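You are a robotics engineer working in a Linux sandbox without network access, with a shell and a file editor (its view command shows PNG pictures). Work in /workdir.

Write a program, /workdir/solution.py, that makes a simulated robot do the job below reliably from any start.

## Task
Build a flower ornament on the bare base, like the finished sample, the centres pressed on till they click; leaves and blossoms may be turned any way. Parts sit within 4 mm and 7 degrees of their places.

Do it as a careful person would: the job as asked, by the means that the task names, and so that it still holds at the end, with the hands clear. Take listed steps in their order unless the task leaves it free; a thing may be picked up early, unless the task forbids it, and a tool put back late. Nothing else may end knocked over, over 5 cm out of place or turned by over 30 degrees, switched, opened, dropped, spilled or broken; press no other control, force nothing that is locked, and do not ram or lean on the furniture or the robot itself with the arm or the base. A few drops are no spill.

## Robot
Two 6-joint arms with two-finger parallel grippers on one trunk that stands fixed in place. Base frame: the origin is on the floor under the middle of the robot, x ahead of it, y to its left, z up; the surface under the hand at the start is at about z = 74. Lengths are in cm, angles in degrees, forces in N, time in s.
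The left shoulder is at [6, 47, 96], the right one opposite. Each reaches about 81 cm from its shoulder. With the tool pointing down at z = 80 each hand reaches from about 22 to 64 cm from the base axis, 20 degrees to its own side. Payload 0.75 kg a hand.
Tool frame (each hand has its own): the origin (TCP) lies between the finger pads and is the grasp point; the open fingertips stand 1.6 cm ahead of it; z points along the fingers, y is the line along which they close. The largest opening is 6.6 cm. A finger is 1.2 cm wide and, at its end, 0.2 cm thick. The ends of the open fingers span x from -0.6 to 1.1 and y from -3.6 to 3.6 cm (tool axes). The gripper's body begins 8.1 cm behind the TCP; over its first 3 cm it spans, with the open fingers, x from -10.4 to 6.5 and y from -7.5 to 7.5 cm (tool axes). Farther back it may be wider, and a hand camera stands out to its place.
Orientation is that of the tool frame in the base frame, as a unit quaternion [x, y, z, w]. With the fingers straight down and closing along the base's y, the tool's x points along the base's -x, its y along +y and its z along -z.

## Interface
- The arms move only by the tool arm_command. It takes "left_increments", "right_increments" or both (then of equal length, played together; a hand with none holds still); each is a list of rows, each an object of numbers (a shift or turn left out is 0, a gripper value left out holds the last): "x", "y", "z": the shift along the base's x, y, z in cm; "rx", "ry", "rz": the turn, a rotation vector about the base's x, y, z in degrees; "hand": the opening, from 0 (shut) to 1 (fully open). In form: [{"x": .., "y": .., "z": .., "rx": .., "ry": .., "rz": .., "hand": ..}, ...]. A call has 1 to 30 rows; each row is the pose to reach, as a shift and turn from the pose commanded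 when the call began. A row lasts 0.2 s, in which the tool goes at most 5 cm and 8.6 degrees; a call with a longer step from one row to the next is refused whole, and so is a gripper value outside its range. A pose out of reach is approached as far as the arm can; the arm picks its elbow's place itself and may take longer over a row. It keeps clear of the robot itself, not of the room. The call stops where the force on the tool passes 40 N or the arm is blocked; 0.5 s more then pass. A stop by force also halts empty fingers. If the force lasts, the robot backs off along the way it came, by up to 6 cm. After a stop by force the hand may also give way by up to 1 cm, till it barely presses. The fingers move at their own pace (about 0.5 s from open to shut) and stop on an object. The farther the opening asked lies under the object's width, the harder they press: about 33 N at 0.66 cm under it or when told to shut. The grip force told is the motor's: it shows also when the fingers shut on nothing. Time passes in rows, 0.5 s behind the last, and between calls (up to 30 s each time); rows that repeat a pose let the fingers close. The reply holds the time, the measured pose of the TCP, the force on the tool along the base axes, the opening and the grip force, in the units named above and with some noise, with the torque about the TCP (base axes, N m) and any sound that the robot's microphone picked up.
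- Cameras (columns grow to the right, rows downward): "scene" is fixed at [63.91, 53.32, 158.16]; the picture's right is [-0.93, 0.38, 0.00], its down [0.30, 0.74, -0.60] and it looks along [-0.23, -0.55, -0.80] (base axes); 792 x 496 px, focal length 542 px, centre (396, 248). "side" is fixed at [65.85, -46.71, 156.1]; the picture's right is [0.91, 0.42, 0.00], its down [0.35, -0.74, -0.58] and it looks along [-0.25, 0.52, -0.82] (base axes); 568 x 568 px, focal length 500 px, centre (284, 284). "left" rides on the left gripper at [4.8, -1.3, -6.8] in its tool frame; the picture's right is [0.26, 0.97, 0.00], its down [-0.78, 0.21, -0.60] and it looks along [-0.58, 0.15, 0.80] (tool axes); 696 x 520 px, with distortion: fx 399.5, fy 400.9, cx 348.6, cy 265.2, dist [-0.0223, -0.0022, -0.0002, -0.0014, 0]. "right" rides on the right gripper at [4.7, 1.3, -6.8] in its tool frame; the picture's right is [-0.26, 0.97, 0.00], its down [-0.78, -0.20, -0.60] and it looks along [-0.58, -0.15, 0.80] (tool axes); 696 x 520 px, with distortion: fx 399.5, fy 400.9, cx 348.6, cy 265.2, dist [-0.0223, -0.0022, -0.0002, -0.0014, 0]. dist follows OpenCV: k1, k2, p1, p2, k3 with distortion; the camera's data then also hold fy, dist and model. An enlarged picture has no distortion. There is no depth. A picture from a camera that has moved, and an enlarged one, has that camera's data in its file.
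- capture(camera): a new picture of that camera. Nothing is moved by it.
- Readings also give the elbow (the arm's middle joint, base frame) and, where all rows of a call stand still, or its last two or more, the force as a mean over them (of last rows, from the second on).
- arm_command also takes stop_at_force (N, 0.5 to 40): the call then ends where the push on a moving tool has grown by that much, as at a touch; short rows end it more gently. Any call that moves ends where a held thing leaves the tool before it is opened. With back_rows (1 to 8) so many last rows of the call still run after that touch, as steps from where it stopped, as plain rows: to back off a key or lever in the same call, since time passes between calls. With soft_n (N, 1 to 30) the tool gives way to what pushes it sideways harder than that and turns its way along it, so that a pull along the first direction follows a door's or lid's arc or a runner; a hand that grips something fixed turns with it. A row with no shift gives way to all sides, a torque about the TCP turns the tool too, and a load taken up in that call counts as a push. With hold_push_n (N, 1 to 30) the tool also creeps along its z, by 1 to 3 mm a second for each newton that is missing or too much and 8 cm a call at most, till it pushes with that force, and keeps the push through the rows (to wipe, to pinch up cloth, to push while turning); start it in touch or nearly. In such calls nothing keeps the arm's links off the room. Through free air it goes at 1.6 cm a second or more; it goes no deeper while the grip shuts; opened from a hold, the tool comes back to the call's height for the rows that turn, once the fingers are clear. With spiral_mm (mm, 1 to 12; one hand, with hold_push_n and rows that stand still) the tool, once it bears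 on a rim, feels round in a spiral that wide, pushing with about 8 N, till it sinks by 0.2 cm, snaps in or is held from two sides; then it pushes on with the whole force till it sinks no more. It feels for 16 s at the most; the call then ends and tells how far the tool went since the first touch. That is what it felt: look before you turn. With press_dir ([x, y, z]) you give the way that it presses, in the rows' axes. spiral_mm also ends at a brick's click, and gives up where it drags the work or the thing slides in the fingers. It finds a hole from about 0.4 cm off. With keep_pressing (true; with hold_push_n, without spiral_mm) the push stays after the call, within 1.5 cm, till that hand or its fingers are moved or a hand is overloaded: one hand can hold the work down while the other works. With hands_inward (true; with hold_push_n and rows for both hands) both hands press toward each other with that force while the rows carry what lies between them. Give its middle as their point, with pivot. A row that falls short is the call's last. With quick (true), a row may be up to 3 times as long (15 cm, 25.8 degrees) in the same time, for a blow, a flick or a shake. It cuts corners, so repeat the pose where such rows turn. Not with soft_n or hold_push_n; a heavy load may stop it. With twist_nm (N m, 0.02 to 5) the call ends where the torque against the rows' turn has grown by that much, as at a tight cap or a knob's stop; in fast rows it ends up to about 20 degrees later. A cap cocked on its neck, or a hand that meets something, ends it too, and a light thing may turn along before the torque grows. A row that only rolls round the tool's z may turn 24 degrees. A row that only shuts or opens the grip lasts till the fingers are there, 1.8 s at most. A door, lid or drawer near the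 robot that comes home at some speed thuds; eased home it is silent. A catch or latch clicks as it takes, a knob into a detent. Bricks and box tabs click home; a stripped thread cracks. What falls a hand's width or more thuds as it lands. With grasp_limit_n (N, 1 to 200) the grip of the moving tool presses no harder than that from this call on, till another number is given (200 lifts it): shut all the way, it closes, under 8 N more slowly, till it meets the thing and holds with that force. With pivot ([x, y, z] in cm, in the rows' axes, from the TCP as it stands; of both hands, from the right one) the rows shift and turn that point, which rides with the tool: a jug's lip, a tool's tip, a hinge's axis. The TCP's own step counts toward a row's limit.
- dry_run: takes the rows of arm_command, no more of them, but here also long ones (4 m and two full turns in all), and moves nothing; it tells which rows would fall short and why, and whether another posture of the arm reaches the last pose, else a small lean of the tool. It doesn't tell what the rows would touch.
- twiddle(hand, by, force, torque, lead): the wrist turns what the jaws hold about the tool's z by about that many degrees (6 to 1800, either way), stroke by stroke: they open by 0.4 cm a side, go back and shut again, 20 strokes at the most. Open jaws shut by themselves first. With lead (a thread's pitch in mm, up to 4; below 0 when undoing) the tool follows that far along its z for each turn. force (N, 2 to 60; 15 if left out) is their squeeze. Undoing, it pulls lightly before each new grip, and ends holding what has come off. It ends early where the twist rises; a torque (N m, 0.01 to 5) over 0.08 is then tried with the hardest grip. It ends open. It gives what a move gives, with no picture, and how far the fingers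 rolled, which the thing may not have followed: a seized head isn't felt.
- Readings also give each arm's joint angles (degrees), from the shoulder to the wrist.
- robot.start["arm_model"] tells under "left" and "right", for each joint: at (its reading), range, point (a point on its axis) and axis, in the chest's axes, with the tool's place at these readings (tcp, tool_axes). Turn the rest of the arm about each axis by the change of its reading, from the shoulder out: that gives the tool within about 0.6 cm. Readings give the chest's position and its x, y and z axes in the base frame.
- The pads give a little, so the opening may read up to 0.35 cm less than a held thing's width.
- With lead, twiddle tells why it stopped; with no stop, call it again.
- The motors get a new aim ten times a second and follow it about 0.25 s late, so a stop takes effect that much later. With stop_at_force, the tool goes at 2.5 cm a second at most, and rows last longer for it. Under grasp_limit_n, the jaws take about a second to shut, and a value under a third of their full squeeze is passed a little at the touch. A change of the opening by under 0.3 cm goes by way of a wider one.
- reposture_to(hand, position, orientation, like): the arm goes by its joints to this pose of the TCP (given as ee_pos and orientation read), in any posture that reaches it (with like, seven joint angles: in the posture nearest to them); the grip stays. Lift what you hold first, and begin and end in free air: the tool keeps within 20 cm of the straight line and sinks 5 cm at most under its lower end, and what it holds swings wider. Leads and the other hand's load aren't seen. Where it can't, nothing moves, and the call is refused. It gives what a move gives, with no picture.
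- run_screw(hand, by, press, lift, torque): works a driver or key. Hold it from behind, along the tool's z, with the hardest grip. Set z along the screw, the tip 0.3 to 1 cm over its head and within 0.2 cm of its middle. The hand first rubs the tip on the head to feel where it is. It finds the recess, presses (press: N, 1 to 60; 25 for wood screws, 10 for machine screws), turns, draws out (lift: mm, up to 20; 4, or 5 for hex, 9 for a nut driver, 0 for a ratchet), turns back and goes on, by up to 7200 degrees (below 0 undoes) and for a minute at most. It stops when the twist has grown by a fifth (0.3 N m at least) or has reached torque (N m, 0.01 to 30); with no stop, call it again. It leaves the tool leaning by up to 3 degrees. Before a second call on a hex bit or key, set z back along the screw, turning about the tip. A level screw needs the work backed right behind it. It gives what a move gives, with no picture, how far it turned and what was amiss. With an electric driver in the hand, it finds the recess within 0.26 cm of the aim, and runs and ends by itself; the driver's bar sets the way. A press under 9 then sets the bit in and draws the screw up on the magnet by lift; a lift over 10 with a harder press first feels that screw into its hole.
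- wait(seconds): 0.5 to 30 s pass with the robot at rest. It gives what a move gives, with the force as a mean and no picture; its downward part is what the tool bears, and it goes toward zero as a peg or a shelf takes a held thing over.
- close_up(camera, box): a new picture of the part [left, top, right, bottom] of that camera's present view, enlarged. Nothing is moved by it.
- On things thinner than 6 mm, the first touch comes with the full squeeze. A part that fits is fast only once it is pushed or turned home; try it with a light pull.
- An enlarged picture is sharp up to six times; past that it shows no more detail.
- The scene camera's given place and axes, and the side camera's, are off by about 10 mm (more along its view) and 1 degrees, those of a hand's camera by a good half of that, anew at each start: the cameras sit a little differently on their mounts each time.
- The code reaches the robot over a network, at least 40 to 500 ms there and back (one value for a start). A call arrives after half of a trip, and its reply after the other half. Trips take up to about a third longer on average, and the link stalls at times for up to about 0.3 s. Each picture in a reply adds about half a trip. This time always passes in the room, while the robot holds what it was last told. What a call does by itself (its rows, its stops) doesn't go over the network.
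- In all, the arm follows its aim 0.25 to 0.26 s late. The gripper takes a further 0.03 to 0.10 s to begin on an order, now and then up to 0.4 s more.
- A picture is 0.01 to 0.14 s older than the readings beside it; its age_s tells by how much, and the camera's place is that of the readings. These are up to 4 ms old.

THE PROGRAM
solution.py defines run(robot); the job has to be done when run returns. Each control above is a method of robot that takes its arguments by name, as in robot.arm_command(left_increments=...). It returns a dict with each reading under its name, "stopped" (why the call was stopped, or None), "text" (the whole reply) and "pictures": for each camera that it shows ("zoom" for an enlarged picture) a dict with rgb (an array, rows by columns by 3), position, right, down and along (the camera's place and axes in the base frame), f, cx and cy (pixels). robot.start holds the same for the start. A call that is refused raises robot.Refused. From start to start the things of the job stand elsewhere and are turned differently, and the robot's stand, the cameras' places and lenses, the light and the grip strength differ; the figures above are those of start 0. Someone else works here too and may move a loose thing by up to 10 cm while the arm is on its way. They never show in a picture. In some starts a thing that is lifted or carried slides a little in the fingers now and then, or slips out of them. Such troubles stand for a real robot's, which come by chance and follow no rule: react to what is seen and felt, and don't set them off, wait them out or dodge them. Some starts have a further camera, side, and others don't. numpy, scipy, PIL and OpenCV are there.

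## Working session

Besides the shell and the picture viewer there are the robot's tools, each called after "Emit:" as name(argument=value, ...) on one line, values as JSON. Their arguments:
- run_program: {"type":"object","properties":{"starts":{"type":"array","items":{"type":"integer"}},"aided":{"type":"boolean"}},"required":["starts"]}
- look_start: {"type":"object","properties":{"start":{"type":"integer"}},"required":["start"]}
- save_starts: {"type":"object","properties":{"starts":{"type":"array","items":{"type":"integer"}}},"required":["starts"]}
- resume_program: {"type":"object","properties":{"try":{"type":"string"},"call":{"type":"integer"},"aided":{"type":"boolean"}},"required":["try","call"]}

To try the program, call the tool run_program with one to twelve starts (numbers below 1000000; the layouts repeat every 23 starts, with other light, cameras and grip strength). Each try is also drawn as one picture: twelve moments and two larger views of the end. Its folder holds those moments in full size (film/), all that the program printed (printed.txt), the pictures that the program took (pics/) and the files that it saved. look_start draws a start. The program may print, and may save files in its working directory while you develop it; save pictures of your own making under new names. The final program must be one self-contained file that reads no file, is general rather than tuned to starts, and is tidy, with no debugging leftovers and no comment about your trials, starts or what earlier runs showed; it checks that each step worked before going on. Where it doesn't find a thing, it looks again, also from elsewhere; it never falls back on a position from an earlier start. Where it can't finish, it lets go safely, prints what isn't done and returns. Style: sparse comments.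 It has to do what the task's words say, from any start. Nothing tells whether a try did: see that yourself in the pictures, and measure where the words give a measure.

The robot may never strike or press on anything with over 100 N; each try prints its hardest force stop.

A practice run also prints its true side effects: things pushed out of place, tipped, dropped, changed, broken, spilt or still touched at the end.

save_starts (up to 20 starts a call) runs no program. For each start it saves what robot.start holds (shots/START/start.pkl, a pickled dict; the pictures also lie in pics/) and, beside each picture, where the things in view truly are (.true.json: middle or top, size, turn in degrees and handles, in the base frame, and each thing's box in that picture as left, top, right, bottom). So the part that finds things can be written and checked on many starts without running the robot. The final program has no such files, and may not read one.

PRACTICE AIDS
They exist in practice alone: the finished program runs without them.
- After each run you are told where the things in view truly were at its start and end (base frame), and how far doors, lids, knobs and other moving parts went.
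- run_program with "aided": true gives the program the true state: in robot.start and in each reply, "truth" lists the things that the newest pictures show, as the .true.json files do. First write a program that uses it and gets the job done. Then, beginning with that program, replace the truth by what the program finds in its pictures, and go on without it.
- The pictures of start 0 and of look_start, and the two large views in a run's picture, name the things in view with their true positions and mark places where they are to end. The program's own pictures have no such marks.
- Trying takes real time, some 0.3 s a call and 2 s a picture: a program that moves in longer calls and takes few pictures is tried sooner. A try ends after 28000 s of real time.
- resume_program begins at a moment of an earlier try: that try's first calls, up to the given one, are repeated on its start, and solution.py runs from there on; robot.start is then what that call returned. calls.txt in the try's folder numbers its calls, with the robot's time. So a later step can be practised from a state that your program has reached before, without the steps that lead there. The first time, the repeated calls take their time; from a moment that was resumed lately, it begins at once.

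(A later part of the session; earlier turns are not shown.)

Emit:
run_program(starts=[136,131,133,138,139,140,141,142,143,146,147,148])

```text
start 136: the program ran to its end; ended at 1097 s after 621 calls; force stops 0; side effects: none; picture: runs/037_start136/film.png
truly, at the start (base frame, cm): bare clay base middle [51.3, -0.5, 76.2], turned -90.0 degrees; short stem middle [38.1, 18.6, 80.7], turned -89.0 degrees; clay leaf pair middle [63.4, 7.9, 74.5], turned 126.0 degrees; pink clay blossom middle [31.7, 5.4, 74.5], turned 148.0 degrees; tallest stem middle [48.9, 18.7, 82.7], turned -89.0 degrees; clay leaf pair middle [37.8, -19.6, 74.5], turned -1.0 degrees; blue clay blossom middle [36.0, 26.1, 74.5], turned -18.0 degrees; shortest stem middle [43.5, 18.6, 79.7], turned -89.0 degrees; clay leaf pair middle [27.5, -6.4, 74.5], turned 158.0 degrees; white clay blossom middle [57.7, -20.6, 74.5], turned 34.0 degrees; tall stem middle [54.3, 18.8, 81.7], turned -89.0 degrees; clay leaf pair middle [65.0, -11.2, 74.5], turned -72.0 degrees; purple clay blossom middle [45.1, -26.9, 74.5], turned -157.0 degrees; red heart bead middle [63.1, -2.3, 74.6], turned 104.0 degrees; orange heart bead middle [36.8, -4.6, 74.6], turned 51.0 degrees; flower centre middle [23.3, 19.4, 74.7], turned -111.0 degrees
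truly, at the end (base frame, cm): bare clay base middle [51.3, -0.5, 76.2], turned -90.0 degrees; short stem middle [53.6, 10.0, 80.8], turned 30.0 degrees; clay leaf pair middle [53.6, 10.0, 82.2], turned 140.0 degrees; pink clay blossom middle [53.8, 10.0, 85.2], turned 15.0 degrees; tallest stem middle [54.0, 3.0, 82.8], turned 151.0 degrees; clay leaf pair middle [54.0, -11.0, 84.2], turned -167.0 degrees; blue clay blossom middle [54.1, 3.2, 89.2], turned 66.0 degrees; shortest stem middle [53.6, -4.0, 79.8], turned 169.0 degrees; clay leaf pair middle [53.9, 3.0, 86.2], turned 44.0 degrees; white clay blossom middle [53.8, -3.9, 83.2], turned 43.0 degrees; tall stem middle [54.0, -11.0, 81.8], turned -27.0 degrees; clay leaf pair middle [53.6, -4.0, 80.2], turned -154.0 degrees; purple clay blossom middle [54.1, -11.2, 87.2], turned -52.0 degrees; red heart bead middle [48.9, 6.5, 77.8], turned -91.0 degrees; orange heart bead middle [48.9, -7.5, 77.8], turned -89.0 degrees; flower centre middle [54.0, 3.0, 90.5], turned 31.0 degrees
Trying again: the orange heart is not where it was taken to be.
The ornament is finished.

start 131: the program ran to its end; ended at 1154 s after 590 calls; force stops 0; side effects: none; picture: runs/037_start131/film.png
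truly, at the start (base frame, cm): bare clay base middle [51.3, -0.5, 76.2], turned -90.0 degrees; short stem middle [31.3, 22.0, 80.7], turned -96.0 degrees; clay leaf pair middle [62.3, 7.3, 74.5], turned -42.0 degrees; pink clay blossom middle [31.4, 10.2, 74.5], turned -91.0 degrees; tallest stem middle [42.1, 20.8, 82.7], turned -96.0 degrees; clay leaf pair middle [55.9, 21.4, 74.5], turned -54.0 degrees; blue clay blossom middle [29.7, 2.0, 74.5], turned -72.0 degrees; shortest stem middle [36.7, 21.4, 79.7], turned -96.0 degrees; clay leaf pair middle [58.5, -19.8, 74.5], turned -54.0 degrees; white clay blossom middle [35.6, -19.2, 74.5], turned -175.0 degrees; tall stem middle [47.4, 20.2, 81.7], turned -96.0 degrees; clay leaf pair middle [39.0, -6.9, 74.5], turned 140.0 degrees; purple clay blossom middle [68.0, -16.6, 74.5], turned -66.0 degrees; red heart bead middle [61.5, -7.5, 74.6], turned -60.0 degrees; orange heart bead middle [28.9, -6.7, 74.6], turned -132.0 degrees; flower centre middle [62.2, 18.8, 74.7], turned 61.0 degrees
truly, at the end (base frame, cm): bare clay base middle [51.1, -0.5, 76.2], turned -90.0 degrees; short stem middle [53.5, 10.0, 80.8], turned 130.0 degrees; clay leaf pair middle [53.4, 10.0, 82.2], turned -68.0 degrees; pink clay blossom middle [53.5, 10.2, 85.2], turned 106.0 degrees; tallest stem middle [53.8, 3.0, 82.8], turned 21.0 degrees; clay leaf pair middle [53.8, 3.0, 86.2], turned -25.0 degrees; blue clay blossom middle [54.0, 3.0, 89.2], turned 29.0 degrees; shortest stem middle [53.5, -4.0, 79.8], turned 124.0 degrees; clay leaf pair middle [53.8, -11.0, 84.2], turned -129.0 degrees; white clay blossom middle [53.6, -4.1, 83.2], turned -37.0 degrees; tall stem middle [53.8, -11.0, 81.8], turned -11.0 degrees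; clay leaf pair middle [53.5, -4.1, 80.2], turned -137.0 degrees; purple clay blossom middle [53.9, -11.2, 87.2], turned -81.0 degrees; red heart bead middle [48.7, 6.5, 77.8], turned -91.0 degrees; orange heart bead middle [48.7, -7.5, 77.8], turned -90.0 degrees; flower centre middle [53.5, 10.0, 86.5], turned 41.0 degrees
The ornament is finished.

start 133: the program ran to its end; ended at 1039 s after 581 calls; force stops 0; side effects: none; picture: runs/037_start133/film.png
truly, at the start (base frame, cm): bare clay base middle [46.3, -5.5, 76.2], turned -90.0 degrees; short stem middle [31.5, 15.4, 80.7], turned -92.0 degrees; clay leaf pair middle [55.9, 15.5, 74.5], turned 156.0 degrees; pink clay blossom middle [29.4, 5.6, 74.5], turned -112.0 degrees; tallest stem middle [42.3, 15.0, 82.7], turned -92.0 degrees; clay leaf pair middle [56.8, 1.3, 74.5], turned -25.0 degrees; blue clay blossom middle [31.5, -4.6, 74.5], turned -57.0 degrees; shortest stem middle [36.9, 15.2, 79.7], turned -92.0 degrees; clay leaf pair middle [29.7, -29.0, 74.5], turned -102.0 degrees; white clay blossom middle [46.7, -28.2, 74.5], turned 19.0 degrees; tall stem middle [47.7, 14.8, 81.7], turned -92.0 degrees; clay leaf pair middle [22.6, -21.8, 74.5], turned -18.0 degrees; purple clay blossom middle [64.8, -15.9, 74.5], turned -148.0 degrees; red heart bead middle [60.5, -32.1, 74.6], turned -57.0 degrees; orange heart bead middle [32.6, -14.5, 74.6], turned -155.0 degrees; flower centre middle [38.1, 7.6, 74.7], turned -96.0 degrees
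truly, at the end (base frame, cm): bare clay base middle [46.2, -5.5, 76.2], turned -90.0 degrees; short stem middle [48.5, 5.0, 80.8], turned -117.0 degrees; clay leaf pair middle [48.9, -2.0, 86.2], turned 118.0 degrees; pink clay blossom middle [48.4, 5.2, 85.2], turned 99.0 degrees; tallest stem middle [48.9, -2.0, 82.8], turned 0.0 degrees; clay leaf pair middle [48.5, 5.0, 82.2], turned -44.0 degrees; blue clay blossom middle [49.0, -1.8, 89.2], turned 38.0 degrees; shortest stem middle [48.5, -8.9, 79.8], turned 133.0 degrees; clay leaf pair middle [48.5, -8.9, 80.2], turned 7.0 degrees; white clay blossom middle [48.4, -8.7, 83.2], turned 114.0 degrees; tall stem middle [48.9, -16.0, 81.8], turned -54.0 degrees; clay leaf pair middle [48.9, -16.0, 84.2], turned 143.0 degrees; purple clay blossom middle [48.8, -16.0, 87.2], turned -163.0 degrees; red heart bead middle [43.8, 1.5, 77.8], turned -91.0 degrees; orange heart bead middle [43.8, -12.5, 77.8], turned -90.0 degrees; flower centre middle [48.9, -16.0, 88.5], turned -103.0 degrees
Trying again: the green leaf is not where it was taken to be.
The ornament is finished.

start 138: the program ran to its end; ended at 1018 s after 556 calls; force stops 0; side effects: none; picture: runs/037_start138/film.png
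truly, at the start (base frame, cm): bare clay base middle [51.3, -0.5, 76.2], turned -90.0 degrees; short stem middle [35.4, 20.7, 80.7], turned -100.0 degrees; clay leaf pair middle [64.7, 17.5, 74.5], turned 99.0 degrees; pink clay blossom middle [46.0, 29.6, 74.5], turned 67.0 degrees; tallest stem middle [46.0, 18.9, 82.7], turned -100.0 degrees; clay leaf pair middle [39.9, 6.6, 74.5], turned 2.0 degrees; blue clay blossom middle [38.6, -0.5, 74.5], turned -58.0 degrees; shortest stem middle [40.7, 19.8, 79.7], turned -100.0 degrees; clay leaf pair middle [54.1, -22.3, 74.5], turned 11.0 degrees; white clay blossom middle [39.4, -16.5, 74.5], turned 169.0 degrees; tall stem middle [51.3, 17.9, 81.7], turned -100.0 degrees; clay leaf pair middle [62.6, 10.1, 74.5], turned 6.0 degrees; purple clay blossom middle [28.2, -21.2, 74.5], turned -94.0 degrees; red heart bead middle [64.3, -22.2, 74.6], turned -102.0 degrees; orange heart bead middle [29.3, 4.9, 74.6], turned -147.0 degrees; flower centre middle [27.9, 15.7, 74.7], turned 5.0 degrees
truly, at the end (base frame, cm): bare clay base middle [51.3, -0.5, 76.2], turned -90.0 degrees; short stem middle [53.6, 10.0, 80.8], turned 1.0 degrees; clay leaf pair middle [54.0, 3.0, 86.2], turned 116.0 degrees; pink clay blossom middle [53.5, 10.2, 85.2], turned 140.0 degrees; tallest stem middle [54.0, 3.0, 82.8], turned -12.0 degrees; clay leaf pair middle [53.6, 10.0, 82.2], turned -40.0 degrees; blue clay blossom middle [54.0, 2.8, 89.2], turned -116.0 degrees; shortest stem middle [53.6, -4.0, 79.8], turned 110.0 degrees; clay leaf pair middle [54.0, -11.0, 84.2], turned 19.0 degrees; white clay blossom middle [53.7, -3.9, 83.2], turned 41.0 degrees; tall stem middle [54.0, -11.0, 81.8], turned -31.0 degrees; clay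 leaf pair middle [53.5, -4.0, 80.2], turned 41.0 degrees; purple clay blossom middle [54.2, -10.9, 87.2], turned 20.0 degrees; red heart bead middle [48.9, 6.5, 77.8], turned -90.0 degrees; orange heart bead middle [48.9, -7.5, 77.8], turned -90.0 degrees; flower centre middle [54.0, -11.0, 88.5], turned -64.0 degrees
The ornament is finished.

start 139: the program ran to its end; ended at 1002 s after 576 calls; force stops 0; side effects: none; picture: runs/037_start139/film.png
truly, at the start (base frame, cm): bare clay base middle [51.9, 6.6, 76.2], turned -94.0 degrees; short stem middle [33.1, 31.5, 80.7], turned -88.0 degrees; clay leaf pair middle [40.1, 21.8, 74.5], turned 15.0 degrees; pink clay blossom middle [30.3, 20.4, 74.5], turned -94.0 degrees; tallest stem middle [43.9, 31.8, 82.7], turned -88.0 degrees; clay leaf pair middle [37.8, 14.3, 74.5], turned -116.0 degrees; blue clay blossom middle [25.6, 6.0, 74.5], turned -76.0 degrees; shortest stem middle [38.5, 31.7, 79.7], turned -88.0 degrees; clay leaf pair middle [33.4, -7.8, 74.5], turned -112.0 degrees; white clay blossom middle [59.5, -16.1, 74.5], turned 72.0 degrees; tall stem middle [49.3, 32.0, 81.7], turned -88.0 degrees; clay leaf pair middle [64.3, 9.7, 74.5], turned -168.0 degrees; purple clay blossom middle [44.9, -17.9, 74.5], turned 169.0 degrees; red heart bead middle [27.4, -5.0, 74.6], turned -4.0 degrees; orange heart bead middle [35.6, 4.3, 74.6], turned -26.0 degrees; flower centre middle [37.4, 39.2, 74.7], turned 164.0 degrees
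truly, at the end (base frame, cm): bare clay base middle [51.8, 6.6, 76.2], turned -93.0 degrees; short stem middle [54.7, 17.0, 80.8], turned 14.0 degrees; clay leaf pair middle [54.7, 9.9, 86.2], turned 141.0 degrees; pink clay blossom middle [54.6, 17.1, 85.2], turned 113.0 degrees; tallest stem middle [54.7, 9.9, 82.8], turned 94.0 degrees; clay leaf pair middle [53.9, 2.9, 80.2], turned 136.0 degrees; blue clay blossom middle [54.6, 10.1, 89.2], turned 107.0 degrees; shortest stem middle [53.9, 3.0, 79.8], turned 125.0 degrees; clay leaf pair middle [53.9, -4.0, 84.2], turned 29.0 degrees; white clay blossom middle [54.1, 3.1, 83.2], turned 46.0 degrees; tall stem middle [54.0, -4.0, 81.8], turned 116.0 degrees; clay leaf pair middle [54.6, 16.9, 82.2], turned 112.0 degrees; purple clay blossom middle [54.0, -4.2, 87.2], turned -75.0 degrees; red heart bead middle [49.8, 13.7, 77.8], turned -93.0 degrees; orange heart bead middle [49.0, -0.2, 77.8], turned -93.0 degrees; flower centre middle [54.7, 16.9, 86.5], turned -144.0 degrees
The ornament is finished.

start 140: the program ran to its end; ended at 1256 s after 597 calls; force stops 0; side effects: none; picture: runs/037_start140/film.png
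truly, at the start (base frame, cm): bare clay base middle [44.8, -6.3, 76.2], turned -90.0 degrees; short stem middle [29.3, 15.7, 80.7], turned -93.0 degrees; clay leaf pair middle [65.8, 15.2, 74.5], turned -147.0 degrees; pink clay blossom middle [57.0, 4.9, 74.5], turned -82.0 degrees; tallest stem middle [40.1, 15.1, 82.7], turned -93.0 degrees; clay leaf pair middle [30.8, -5.5, 74.5], turned 79.0 degrees; blue clay blossom middle [25.1, 4.9, 74.5], turned -80.0 degrees; shortest stem middle [34.7, 15.4, 79.7], turned -93.0 degrees; clay leaf pair middle [58.1, -5.9, 74.5], turned 72.0 degrees; white clay blossom middle [59.9, -21.4, 74.5], turned 26.0 degrees; tall stem middle [45.5, 14.8, 81.7], turned -93.0 degrees; clay leaf pair middle [34.7, -16.4, 74.5], turned 48.0 degrees; purple clay blossom middle [40.1, -28.7, 74.5], turned -26.0 degrees; red heart bead middle [53.0, -31.0, 74.6], turned -19.0 degrees; orange heart bead middle [28.1, -21.0, 74.6], turned -94.0 degrees; flower centre middle [51.7, 19.8, 74.7], turned -142.0 degrees
truly, at the end (base frame, cm): bare clay base middle [44.7, -6.4, 76.2], turned -89.0 degrees; short stem middle [46.9, 4.2, 80.8], turned -101.0 degrees; clay leaf pair middle [47.4, -2.9, 86.2], turned 141.0 degrees; pink clay blossom middle [47.0, 4.0, 85.2], turned -57.0 degrees; tallest stem middle [47.4, -2.8, 82.8], turned 127.0 degrees; clay leaf pair middle [46.9, 4.1, 82.2], turned 109.0 degrees; blue clay blossom middle [47.4, -2.7, 89.2], turned 58.0 degrees; shortest stem middle [47.1, -9.9, 79.8], turned 146.0 degrees; clay leaf pair middle [47.1, -9.9, 80.2], turned 17.0 degrees; white clay blossom middle [47.3, -9.8, 83.2], turned 6.0 degrees; tall stem middle [47.5, -16.8, 81.8], turned 156.0 degrees; clay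 leaf pair middle [47.5, -16.8, 84.2], turned -36.0 degrees; purple clay blossom middle [47.3, -16.8, 87.2], turned -179.0 degrees; red heart bead middle [42.2, 0.6, 77.8], turned -90.0 degrees; orange heart bead middle [42.4, -13.4, 77.8], turned -91.0 degrees; flower centre middle [47.5, -16.8, 88.5], turned -133.0 degrees
Trying again: the green leaf is not where it was taken to be.
Trying again: the right arm was stopped: stopped in row 8 (right hand): the held thing left the tool; the commanded pose is now the measured one.
The ornament is finished.

start 141: the program ran to its end; ended at 1193 s after 622 calls; force stops 0; side effects: none; picture: runs/037_start141/film.png
truly, at the start (base frame, cm): bare clay base middle [56.2, -5.1, 76.2], turned -114.0 degrees; short stem middle [30.8, 13.9, 80.7], turned -91.0 degrees; clay leaf pair middle [34.9, 22.0, 74.5], turned 63.0 degrees; pink clay blossom middle [25.7, 22.8, 74.5], turned 70.0 degrees; tallest stem middle [41.6, 13.7, 82.7], turned -91.0 degrees; clay leaf pair middle [27.0, -15.1, 74.5], turned -21.0 degrees; blue clay blossom middle [23.0, 0.1, 74.5], turned 16.0 degrees; shortest stem middle [36.2, 13.8, 79.7], turned -91.0 degrees; clay leaf pair middle [32.4, -4.0, 74.5], turned 108.0 degrees; white clay blossom middle [68.3, -25.9, 74.5], turned -27.0 degrees; tall stem middle [47.0, 13.6, 81.7], turned -91.0 degrees; clay leaf pair middle [32.6, -23.2, 74.5], turned -40.0 degrees; purple clay blossom middle [54.9, -27.4, 74.5], turned 164.0 degrees; red heart bead middle [44.3, -25.9, 74.6], turned -82.0 degrees; orange heart bead middle [40.3, -9.3, 74.6], turned 73.0 degrees; flower centre middle [19.7, 10.0, 74.7], turned -83.0 degrees
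truly, at the end (base frame, cm): bare clay base middle [56.1, -5.1, 76.2], turned -113.0 degrees; short stem middle [62.3, 3.7, 80.8], turned 142.0 degrees; clay leaf pair middle [62.3, 3.6, 82.2], turned 142.0 degrees; pink clay blossom middle [62.2, 3.6, 85.2], turned -180.0 degrees; tallest stem middle [59.9, -2.9, 82.8], turned -111.0 degrees; clay leaf pair middle [56.8, -9.1, 80.2], turned -143.0 degrees; blue clay blossom middle [59.9, -3.1, 89.2], turned -104.0 degrees; shortest stem middle [56.8, -9.2, 79.8], turned -125.0 degrees; clay leaf pair middle [54.4, -15.7, 84.2], turned 18.0 degrees; white clay blossom middle [57.0, -9.3, 83.2], turned -27.0 degrees; tall stem middle [54.5, -15.8, 81.8], turned 153.0 degrees; clay leaf pair middle [59.9, -3.0, 86.2], turned -132.0 degrees; purple clay blossom middle [54.4, -15.6, 87.2], turned 104.0 degrees; red heart bead middle [56.6, 2.3, 77.8], turned -112.0 degrees; orange heart bead middle [51.1, -10.6, 77.8], turned -113.0 degrees; flower centre middle [59.9, -2.9, 90.5], turned 67.0 degrees
Trying again: the 15.6 cm stem could not be seen against its seat.
The ornament is finished.

start 142: the program ran to its end; ended at 1068 s after 618 calls; force stops 0; side effects: none; picture: runs/037_start142/film.png
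truly, at the start (base frame, cm): bare clay base middle [50.5, -0.2, 76.2], turned -89.0 degrees; short stem middle [35.4, 18.8, 80.7], turned -93.0 degrees; clay leaf pair middle [35.6, 12.2, 74.5], turned 4.0 degrees; pink clay blossom middle [47.6, 25.7, 74.5], turned 89.0 degrees; tallest stem middle [46.2, 18.2, 82.7], turned -93.0 degrees; clay leaf pair middle [54.1, -24.8, 74.5], turned -124.0 degrees; blue clay blossom middle [36.4, -14.3, 74.5], turned -171.0 degrees; shortest stem middle [40.8, 18.5, 79.7], turned -93.0 degrees; clay leaf pair middle [37.9, -2.5, 74.5], turned 158.0 degrees; white clay blossom middle [65.8, -7.2, 74.5], turned 8.0 degrees; tall stem middle [51.6, 17.9, 81.7], turned -93.0 degrees; clay leaf pair middle [68.7, -22.8, 74.5], turned -3.0 degrees; purple clay blossom middle [46.4, -25.4, 74.5], turned -2.0 degrees; red heart bead middle [27.7, -13.2, 74.6], turned -127.0 degrees; orange heart bead middle [27.6, -3.2, 74.6], turned -172.0 degrees; flower centre middle [57.8, 22.3, 74.7], turned -102.0 degrees
truly, at the end (base frame, cm): bare clay base middle [50.4, -0.2, 76.2], turned -89.0 degrees; short stem middle [52.6, 10.3, 80.8], turned 69.0 degrees; clay leaf pair middle [52.6, 10.3, 82.2], turned -27.0 degrees; pink clay blossom middle [52.5, 10.4, 85.2], turned 168.0 degrees; tallest stem middle [53.1, 3.3, 82.8], turned -21.0 degrees; clay leaf pair middle [53.3, -10.7, 84.2], turned -144.0 degrees; blue clay blossom middle [53.0, 3.3, 89.2], turned -170.0 degrees; shortest stem middle [52.8, -3.6, 79.8], turned 152.0 degrees; clay leaf pair middle [52.8, -3.6, 80.2], turned -137.0 degrees; white clay blossom middle [52.9, -3.7, 83.2], turned -28.0 degrees; tall stem middle [53.3, -10.7, 81.8], turned -30.0 degrees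; clay leaf pair middle [53.2, 3.3, 86.2], turned 47.0 degrees; purple clay blossom middle [53.4, -10.7, 87.2], turned 2.0 degrees; red heart bead middle [48.0, 6.7, 77.8], turned -89.0 degrees; orange heart bead middle [48.1, -7.2, 77.8], turned -88.0 degrees; flower centre middle [53.3, -10.7, 88.5], turned 17.0 degrees
Trying again: the yellow centre is not where it was taken to be.
Trying again: the right arm was stopped: stopped in row 12 (right hand): the held thing left the tool; the commanded pose is now the measured one.
The ornament is finished.

start 143: the program ran to its end; ended at 1289 s after 661 calls; force stops 0; side effects: none; picture: runs/037_start143/film.png
truly, at the start (base frame, cm): bare clay base middle [50.8, -9.0, 76.2], turned -89.0 degrees; short stem middle [37.0, 12.3, 80.7], turned -87.0 degrees; clay leaf pair middle [65.9, 10.8, 74.5], turned -86.0 degrees; pink clay blossom middle [30.7, 0.3, 74.5], turned -101.0 degrees; tallest stem middle [47.8, 12.9, 82.7], turned -87.0 degrees; clay leaf pair middle [39.2, 4.1, 74.5], turned -144.0 degrees; blue clay blossom middle [30.8, -12.2, 74.5], turned -38.0 degrees; shortest stem middle [42.4, 12.6, 79.7], turned -87.0 degrees; clay leaf pair middle [39.7, -15.9, 74.5], turned 26.0 degrees; white clay blossom middle [59.6, -30.7, 74.5], turned 111.0 degrees; tall stem middle [53.2, 13.2, 81.7], turned -87.0 degrees; clay leaf pair middle [40.2, -30.8, 74.5], turned -86.0 degrees; purple clay blossom middle [33.2, -24.6, 74.5], turned 129.0 degrees; red heart bead middle [50.6, -32.1, 74.6], turned -163.0 degrees; orange heart bead middle [63.6, -5.5, 74.6], turned -82.0 degrees; flower centre middle [60.1, 15.9, 74.7], turned -117.0 degrees
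truly, at the end (base frame, cm): bare clay base middle [50.7, -9.0, 76.2], turned -88.0 degrees; short stem middle [52.6, 1.6, 80.8], turned -121.0 degrees; clay leaf pair middle [52.6, 1.5, 82.2], turned -41.0 degrees; pink clay blossom middle [52.8, 1.5, 85.2], turned -7.0 degrees; tallest stem middle [53.3, -5.4, 82.8], turned -12.0 degrees; clay leaf pair middle [53.1, -12.4, 80.2], turned 176.0 degrees; blue clay blossom middle [53.3, -5.3, 89.2], turned 77.0 degrees; shortest stem middle [53.1, -12.4, 79.8], turned 151.0 degrees; clay leaf pair middle [53.3, -5.4, 86.2], turned -126.0 degrees; white clay blossom middle [53.1, -12.3, 83.2], turned 108.0 degrees; tall stem middle [53.7, -19.4, 81.8], turned -35.0 degrees; clay leaf pair middle [53.7, -19.4, 84.2], turned -5.0 degrees; purple clay blossom middle [53.6, -19.5, 87.2], turned -149.0 degrees; red heart bead middle [48.0, -2.0, 77.8], turned -88.0 degrees; orange heart bead middle [48.5, -16.1, 77.8], turned -88.0 degrees; flower centre middle [53.3, -5.4, 90.5], turned -80.0 degrees
The ornament is finished.

start 146: the program ran to its end; ended at 1148 s after 650 calls; force stops 0; side effects: none; picture: runs/037_start146/film.png
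truly, at the start (base frame, cm): bare clay base middle [46.3, -5.5, 76.2], turned -90.0 degrees; short stem middle [30.8, 12.7, 80.7], turned -88.0 degrees; clay leaf pair middle [35.0, 0.5, 74.5], turned 166.0 degrees; pink clay blossom middle [22.0, 9.2, 74.5], turned -116.0 degrees; tallest stem middle [41.6, 13.1, 82.7], turned -88.0 degrees; clay leaf pair middle [21.0, -15.1, 74.5], turned -154.0 degrees; blue clay blossom middle [26.0, 0.2, 74.5], turned -85.0 degrees; shortest stem middle [36.2, 12.9, 79.7], turned -88.0 degrees; clay leaf pair middle [49.1, -25.1, 74.5], turned 102.0 degrees; white clay blossom middle [68.8, -20.1, 74.5], turned -62.0 degrees; tall stem middle [47.0, 13.3, 81.7], turned -88.0 degrees; clay leaf pair middle [59.6, 12.1, 74.5], turned 128.0 degrees; purple clay blossom middle [57.7, -2.1, 74.5], turned -92.0 degrees; red heart bead middle [60.4, -22.7, 74.6], turned 116.0 degrees; orange heart bead middle [32.6, -11.3, 74.6], turned -72.0 degrees; flower centre middle [30.0, 23.4, 74.7], turned -49.0 degrees
truly, at the end (base frame, cm): bare clay base middle [46.2, -5.5, 76.2], turned -90.0 degrees; short stem middle [48.6, 5.0, 80.8], turned -127.0 degrees; clay leaf pair middle [48.8, -16.0, 84.2], turned 142.0 degrees; pink clay blossom middle [48.8, 4.9, 85.2], turned -11.0 degrees; tallest stem middle [48.9, -2.1, 82.8], turned -11.0 degrees; clay leaf pair middle [48.9, -2.0, 86.2], turned 50.0 degrees; blue clay blossom middle [48.7, -2.0, 89.2], turned 154.0 degrees; shortest stem middle [48.5, -9.0, 79.8], turned 154.0 degrees; clay leaf pair middle [48.4, -9.0, 80.2], turned -175.0 degrees; white clay blossom middle [48.6, -9.1, 83.2], turned -13.0 degrees; tall stem middle [48.8, -16.0, 81.8], turned -24.0 degrees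; clay leaf pair middle [48.6, 4.9, 82.2], turned 135.0 degrees; purple clay blossom middle [49.0, -15.9, 87.2], turned 44.0 degrees; red heart bead middle [43.8, 1.5, 77.8], turned -90.0 degrees; orange heart bead middle [43.7, -12.5, 77.8], turned -89.0 degrees; flower centre middle [48.5, -9.0, 84.5], turned 80.0 degrees
Trying again: the red heart can't be put on as it is held.
Trying again: the right arm was stopped: stopped in row 8 (right hand): the held thing left the tool; the commanded pose is now the measured one.
Trying again: the 13.6 cm stem could not be seen against its seat.
The ornament is finished.

start 147: the program ran to its end; ended at 978 s after 577 calls; force stops 0; side effects: none; picture: runs/037_start147/film.png
truly, at the start (base frame, cm): bare clay base middle [48.5, -5.2, 76.2], turned -91.0 degrees; short stem middle [29.7, 14.2, 80.7], turned -90.0 degrees; clay leaf pair middle [36.6, -0.6, 74.5], turned 179.0 degrees; pink clay blossom middle [20.3, 6.8, 74.5], turned -103.0 degrees; tallest stem middle [40.5, 14.2, 82.7], turned -90.0 degrees; clay leaf pair middle [45.3, -27.5, 74.5], turned 63.0 degrees; blue clay blossom middle [26.7, -15.8, 74.5], turned -97.0 degrees; shortest stem middle [35.1, 14.2, 79.7], turned -90.0 degrees; clay leaf pair middle [27.5, -5.0, 74.5], turned -3.0 degrees; white clay blossom middle [35.5, -30.5, 74.5], turned -85.0 degrees; tall stem middle [45.9, 14.2, 81.7], turned -90.0 degrees; clay leaf pair middle [34.6, 25.6, 74.5], turned 129.0 degrees; purple clay blossom middle [59.8, -20.2, 74.5], turned 58.0 degrees; red heart bead middle [37.7, -7.6, 74.6], turned -5.0 degrees; orange heart bead middle [28.9, 2.8, 74.6], turned 102.0 degrees; flower centre middle [54.7, 20.5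, 74.7], turned 100.0 degrees
truly, at the end (base frame, cm): bare clay base middle [48.5, -5.2, 76.2], turned -91.0 degrees; short stem middle [51.0, 5.2, 80.8], turned 32.0 degrees; clay leaf pair middle [51.0, 5.2, 82.2], turned 129.0 degrees; pink clay blossom middle [51.1, 5.3, 85.2], turned 10.0 degrees; tallest stem middle [51.3, -1.7, 82.8], turned 13.0 degrees; clay leaf pair middle [50.8, -8.7, 80.2], turned 176.0 degrees; blue clay blossom middle [51.2, -1.6, 89.2], turned 118.0 degrees; shortest stem middle [50.8, -8.7, 79.8], turned -73.0 degrees; clay leaf pair middle [51.1, -15.7, 84.2], turned 180.0 degrees; white clay blossom middle [50.7, -8.5, 83.2], turned 113.0 degrees; tall stem middle [51.0, -15.7, 81.8], turned 161.0 degrees; clay leaf pair middle [51.3, -1.8, 86.2], turned -33.0 degrees; purple clay blossom middle [51.2, -15.8, 87.2], turned -37.0 degrees; red heart bead middle [46.3, 1.9, 77.8], turned -91.0 degrees; orange heart bead middle [46.0, -12.1, 77.8], turned -92.0 degrees; flower centre middle [51.0, 5.2, 86.5], turned 86.0 degrees
Trying again: something holds the blue blossom up.
The ornament is finished.

start 148: the program ran to its end; ended at 1090 s after 614 calls; force stops 0; side effects: none; picture: runs/037_start148/film.png
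truly, at the start (base frame, cm): bare clay base middle [47.6, 5.0, 76.2], turned -90.0 degrees; short stem middle [29.7, 24.2, 80.7], turned -90.0 degrees; clay leaf pair middle [62.3, 20.9, 74.5], turned 152.0 degrees; pink clay blossom middle [21.9, 10.6, 74.5], turned -164.0 degrees; tallest stem middle [40.5, 24.2, 82.7], turned -90.0 degrees; clay leaf pair middle [32.5, 9.2, 74.5], turned -62.0 degrees; blue clay blossom middle [34.8, -2.6, 74.5], turned 167.0 degrees; shortest stem middle [35.1, 24.2, 79.7], turned -90.0 degrees; clay leaf pair middle [61.3, 5.7, 74.5], turned -86.0 degrees; white clay blossom middle [59.8, -10.8, 74.5], turned -115.0 degrees; tall stem middle [45.9, 24.2, 81.7], turned -90.0 degrees; clay leaf pair middle [25.9, -9.3, 74.5], turned 41.0 degrees; purple clay blossom middle [46.6, -15.6, 74.5], turned -32.0 degrees; red heart bead middle [28.3, -19.2, 74.6], turned 172.0 degrees; orange heart bead middle [38.3, -22.4, 74.6], turned 71.0 degrees; flower centre middle [62.3, 32.6, 74.7], turned 11.0 degrees
truly, at the end (base frame, cm): bare clay base middle [47.6, 5.0, 76.2], turned -90.0 degrees; short stem middle [49.9, 15.6, 80.8], turned 29.0 degrees; clay leaf pair middle [49.8, 15.5, 82.2], turned 128.0 degrees; pink clay blossom middle [49.9, 15.4, 85.2], turned -36.0 degrees; tallest stem middle [50.3, 8.6, 82.8], turned 47.0 degrees; clay leaf pair middle [50.3, 8.5, 86.2], turned 125.0 degrees; blue clay blossom middle [50.1, 8.6, 89.2], turned 158.0 degrees; shortest stem middle [50.0, 1.6, 79.8], turned 128.0 degrees; clay leaf pair middle [49.9, 1.6, 80.2], turned -56.0 degrees; white clay blossom middle [49.8, 1.5, 83.2], turned -142.0 degrees; tall stem middle [50.4, -5.4, 81.8], turned 17.0 degrees; clay leaf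 pair middle [50.4, -5.4, 84.2], turned -164.0 degrees; purple clay blossom middle [50.3, -5.4, 87.2], turned -165.0 degrees; red heart bead middle [45.2, 12.0, 77.8], turned -90.0 degrees; orange heart bead middle [45.2, -2.0, 77.8], turned -90.0 degrees; flower centre middle [49.8, 15.6, 86.5], turned -74.0 degrees
Trying again: the left arm was stopped: stopped in row 8 (left hand): the held thing left the tool; the commanded pose is now the measured one.
The ornament is finished.
```

```bash
cd /workdir && cp -r src old/src_037 && ls runs | tail -15 && wc -l src/*.py && for s in 141 146 147; do echo == $s; cat runs/037_start$s/printed.txt | cut -c1-200 | tail -30; done
```

```text
036_start137
036_start144
036_start145
037_start131
037_start133
037_start136
037_start138
037_start139
037_start140
037_start141
037_start142
037_start143
037_start146
037_start147
037_start148
   108 src/00_head.py
   146 src/10_shapes.py
   360 src/20_vision.py
   269 src/30_arm.py
    81 src/40_calibration.py
   186 src/45_space.py
   179 src/50_finding.py
   456 src/55_bench.py
   305 src/60_planning.py
   497 src/70_handling.py
   137 src/80_job.py
  2724 total
== 141
Trying again: the 15.6 cm stem could not be seen against its seat.
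The ornament is finished.
== 146
Trying again: the red heart can't be put on as it is held.
Trying again: the right arm was stopped: stopped in row 8 (right hand): the held thing left the tool; the commanded pose is now the measured one.
Trying again: the 13.6 cm stem could not be seen against its seat.
The ornament is finished.
== 147
Trying again: something holds the blue blossom up.
The ornament is finished.
```

```bash
cd /workdir && cat src/00_head.py src/80_job.py
```

```text
"""Builds the clay flower ornament: hearts on the pegs, then stem, leaf, blossom and centre for each flower.

Every part is located by fitting its outline to the pictures. One hand carries it, and both
hand cameras line it up with its place before it is lowered.
"""
import collections
import contextlib
import copy
import functools
import itertools
import math

import cv2
import numpy as np
from scipy.spatial import ConvexHull
from scipy.spatial.transform import Rotation

cv2.setNumThreads(1)

HANDS = ("left", "right")
UP = np.array([0.0, 0.0, 1.0])
TABLE = 74.0


class Failed(Exception):
    """A step did not work out; the caller may look again and retry."""


class FellShort(Failed):
    """An arm stopped well short of where it was sent, as it may where its wrist comes straight."""


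# ---------------------------------------------------------------- geometry

def unit(v):
    return np.asarray(v, float) / (np.linalg.norm(v) + 1e-12)


def turn(rotvec):
    angle = math.hypot(*rotvec) + 1e-30
    x, y, z = (float(v) / angle for v in rotvec)
    c, s = math.cos(angle), math.sin(angle)
    k = 1 - c
    return np.array([[c + x * x * k, x * y * k - z * s, x * z * k + y * s],
                     [x * y * k + z * s, c + y * y * k, y * z * k - x * s],
                     [x * z * k - y * s, y * z * k + x * s, c + z * z * k]])


def rotvec(R):
    cosine, axis = (R[0, 0] + R[1, 1] + R[2, 2] - 1) / 2, np.array([R[2, 1] - R[1, 2], R[0, 2] - R[2, 0], R[1, 0] - R[0, 1]]) / 2
    if cosine < -0.9:
        return Rotation.from_matrix(R).as_rotvec()
    sine = math.hypot(*axis) + 1e-30
    return axis * (math.atan2(sine, cosine) / sine)


def yawed(degrees):
    return turn([0, 0, np.radians(degrees)])


def pose(p=(0, 0, 0), R=np.eye(3)):
    T = np.zeros((4, 4))
    T[:3, :3], T[:3, 3], T[3, 3] = R, p, 1
    return T


def inverse(T):
    return pose(-T[:3, :3].T @ T[:3, 3], T[:3, :3].T)


def apply(T, points):
    return np.asarray(points, float) @ T[:3, :3].T + T[:3, 3]


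def shifted(T, d):
    return pose(T[:3, 3] + d, T[:3, :3])


def heading(v):
    return np.degrees(np.arctan2(v[1], v[0]))


def toward(degrees):
    return np.array([np.cos(np.radians(degrees)), np.sin(np.radians(degrees)), 0.0])


def wrap(degrees, period=360.0):
    return (degrees + period / 2) % period - period / 2


def angle_between(a, b):
    return np.degrees(np.arccos(np.clip(unit(a) @ unit(b), -1, 1)))


def swing(a, b):
    """The shortest rotation that takes direction a to direction b."""
    return turn(unit(np.cross(a, b)) * np.radians(angle_between(a, b)))


def flat(v):
    return float(np.hypot(v[0], v[1]))


def tool_axes(azimuth, tilt):
    """Fingers closing level, leaning by tilt from straight down toward the azimuth."""
    z = toward(azimuth) * np.sin(np.radians(tilt)) - UP * np.cos(np.radians(tilt))
    y = toward(azimuth + 90)
    return np.column_stack([np.cross(y, z), y, z])


# ---------------------------------------------------------------- the job

class Job:
    def __init__(self, bench):
        self.bench, self.seats, self.rakings = bench, seats_on(bench.base), 0

    def move(self, part, way, raking=None):
        """Takes a part along a way; with a stem, another part may be raked in on the way."""
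        if isinstance(way, Drag):
            log("MOVE drag", part, part.T[:3, 3], way.merit, way.arm.hand, *way[2:])  #D
            drag(self.bench, part, way)
            return
        log("MOVE", part, part.T[:3, 3], way.merit, way.arm.hand, way.hold, way.tilt, "to", way.to if way.to in self.seats else way.to.T[:3, 3], "raking" * bool(raking))  #D
        if part.seat:
            part.seat.part, part.seat.firm, part.seat = None, False, None
        take(self.bench, way.arm, part, way.hold, way.tilt)
        if raking:
            attempt(self.bench.robot, rake, self.bench, way.arm, raking, way.to, goes=1)
        way.to.firm = put(self.bench, way.arm, way.to)
        part.handy = True
        if way.to in self.seats:
            part.seat, way.to.part = way.to, part

    def fetch(self, part):
        """Rakes in a part that is beyond the fingers' reach, with a bare stem; tells whether there was a way to try."""
        bench, options = self.bench, []
        if part.length or self.rakings > 5 or prospect(bench, part) > NEVER:
            return False
        for seat, stem in itertools.product(self.seats, bench.parts):
            if seat.length and stem.length == seat.length and stem is not part and not any(p.parent is stem for p in bench.parts):
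                planner = Planner(bench, stem, seat)
                takings = planner.takings()
                for way in planner.direct(takings) or planner.relays(takings):
                    room = bench.room(way.arm, opening_for(0), [part, stem], alone=True)
                    value = stroke(room, part, planner.grasp(way.hold, way.tilt)[0])[0] + way.merit
                    options += [(value, stem, way)] * int(value > NEVER)
        if options:
            self.rakings += 1
            self.move(*max(options, key=lambda option: option[0])[1:], raking=part)
        return bool(options)

    def clear_the_way(self):
        """Brings nearer the parts that are out of reach, or that the flowers would shut off."""
        for part in self.bench.loose():
            seat = next((seat for seat in self.seats if seat.part is None and seat.takes(part)), None)
            for _ in range(5 if seat and not part.length and not part.handy else 0):
                planner = Planner(self.bench, part, seat)
                part.handy = part.handy or (not part.awry and best_merit(planner.takings(finished=True)) > -2.5)
                if part.handy or part not in self.bench.parts or best_merit(planner.takings()) < min(FAIR, last_of_all(self.bench, part)):
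                    break
                ways = planner.ways(to_seat=False)
                if ways:
                    self.move(part, ways[0])
                elif not self.fetch(part):
                    break

    def look_for(self, seat):
        """Searches the table if no part for a seat is known, or if a part has just gone missing."""
        bench = self.bench
        if bench.last_seen is not None or not any(seat.takes(part) for part in bench.parts):
            near, bench.last_seen = bench.last_seen, None
            bench.search(bench.base.T[:3, 3] if near is None else near, bench.complete)

    def fill(self, seat):
        """One go toward filling a seat; tells whether there was anything to try."""
        self.look_for(seat)
        if seat.kind in ("stem", "leaf"):
            self.clear_the_way()
        parts = [part for part in self.bench.parts if seat.takes(part) and seat.ready]
        options = [(way, part) for part in parts for way in Planner(self.bench, part, seat).ways()[:1]]
        if not options:
            log("NO WAY", seat, [p.T[:3, 3] for p in parts])  #D
            return self.bench.last_seen is not None or any(self.fetch(part) for part in parts)
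        way, part = max(options, key=lambda option: option[0].merit + 3 * option[1].fallen)
        self.move(part, way)
        return True

    def order(self):
        """Hearts first, then any stem that needs an empty hole to change hands in, then the flowers from short to tall."""
        def rank(seat):
            planners = [Planner(self.bench, part, seat) for part in self.bench.parts if seat.length and seat.takes(part)]
            return 0 if seat.kind == "heart" else 1 if any(not planner.direct(planner.takings()) for planner in planners) else 2

        return sorted(self.seats, key=rank)

    def recover(self):
        """After a failure: frees the hands, and makes sure of the base if a part could not be put on."""
        bench = self.bench
        for arm in [arm for arm in bench.arms if arm.held]:
            arm.rest()
            arm.bodies()
            if arm.holding:
                put_down(bench, arm)
                bench.park(arm)
                bench.check_base()
            else:
                forget(bench, arm.held, "has slipped out")

    def build(self):
        for seat in self.order() * 3:
            for _ in range(6):
                if not seat.ready:
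                    break
                try:
                    self.recover()
                    if not self.fill(seat):
                        break
                except (Failed, ValueError, self.bench.robot.Refused) as error:
                    log("FAILED", error if isinstance(error, Failed) else traceback.format_exc())  #D
                    print(f"Trying again: {error}.")


def attempt(robot, step, *arguments, goes=3):
    """Gives a step so many goes; tells whether it went through."""
    for _ in range(goes):
        try:
            step(*arguments)
            return True
        except (Failed, ValueError, robot.Refused) as error:
            log("FAILED", error if isinstance(error, Failed) else traceback.format_exc())  #D
            print(f"A step failed: {error}.")
    return False


def run(robot):
    bench, left = Bench(robot), ["the whole ornament"]
    if attempt(robot, bench.survey):
        for p in bench.parts: log("part", p, p.T[:2, 3], heading(p.T[:3, 0]), p.score)  #D
        job = Job(bench)
        attempt(robot, job.build)
        attempt(robot, job.recover)
        left = [str(seat) for seat in job.seats if not seat.firm]
    for arm in bench.arms:
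        attempt(robot, bench.park, arm)
    print("Not done: " + ", ".join(left) + "." if left else "The ornament is finished.")
```

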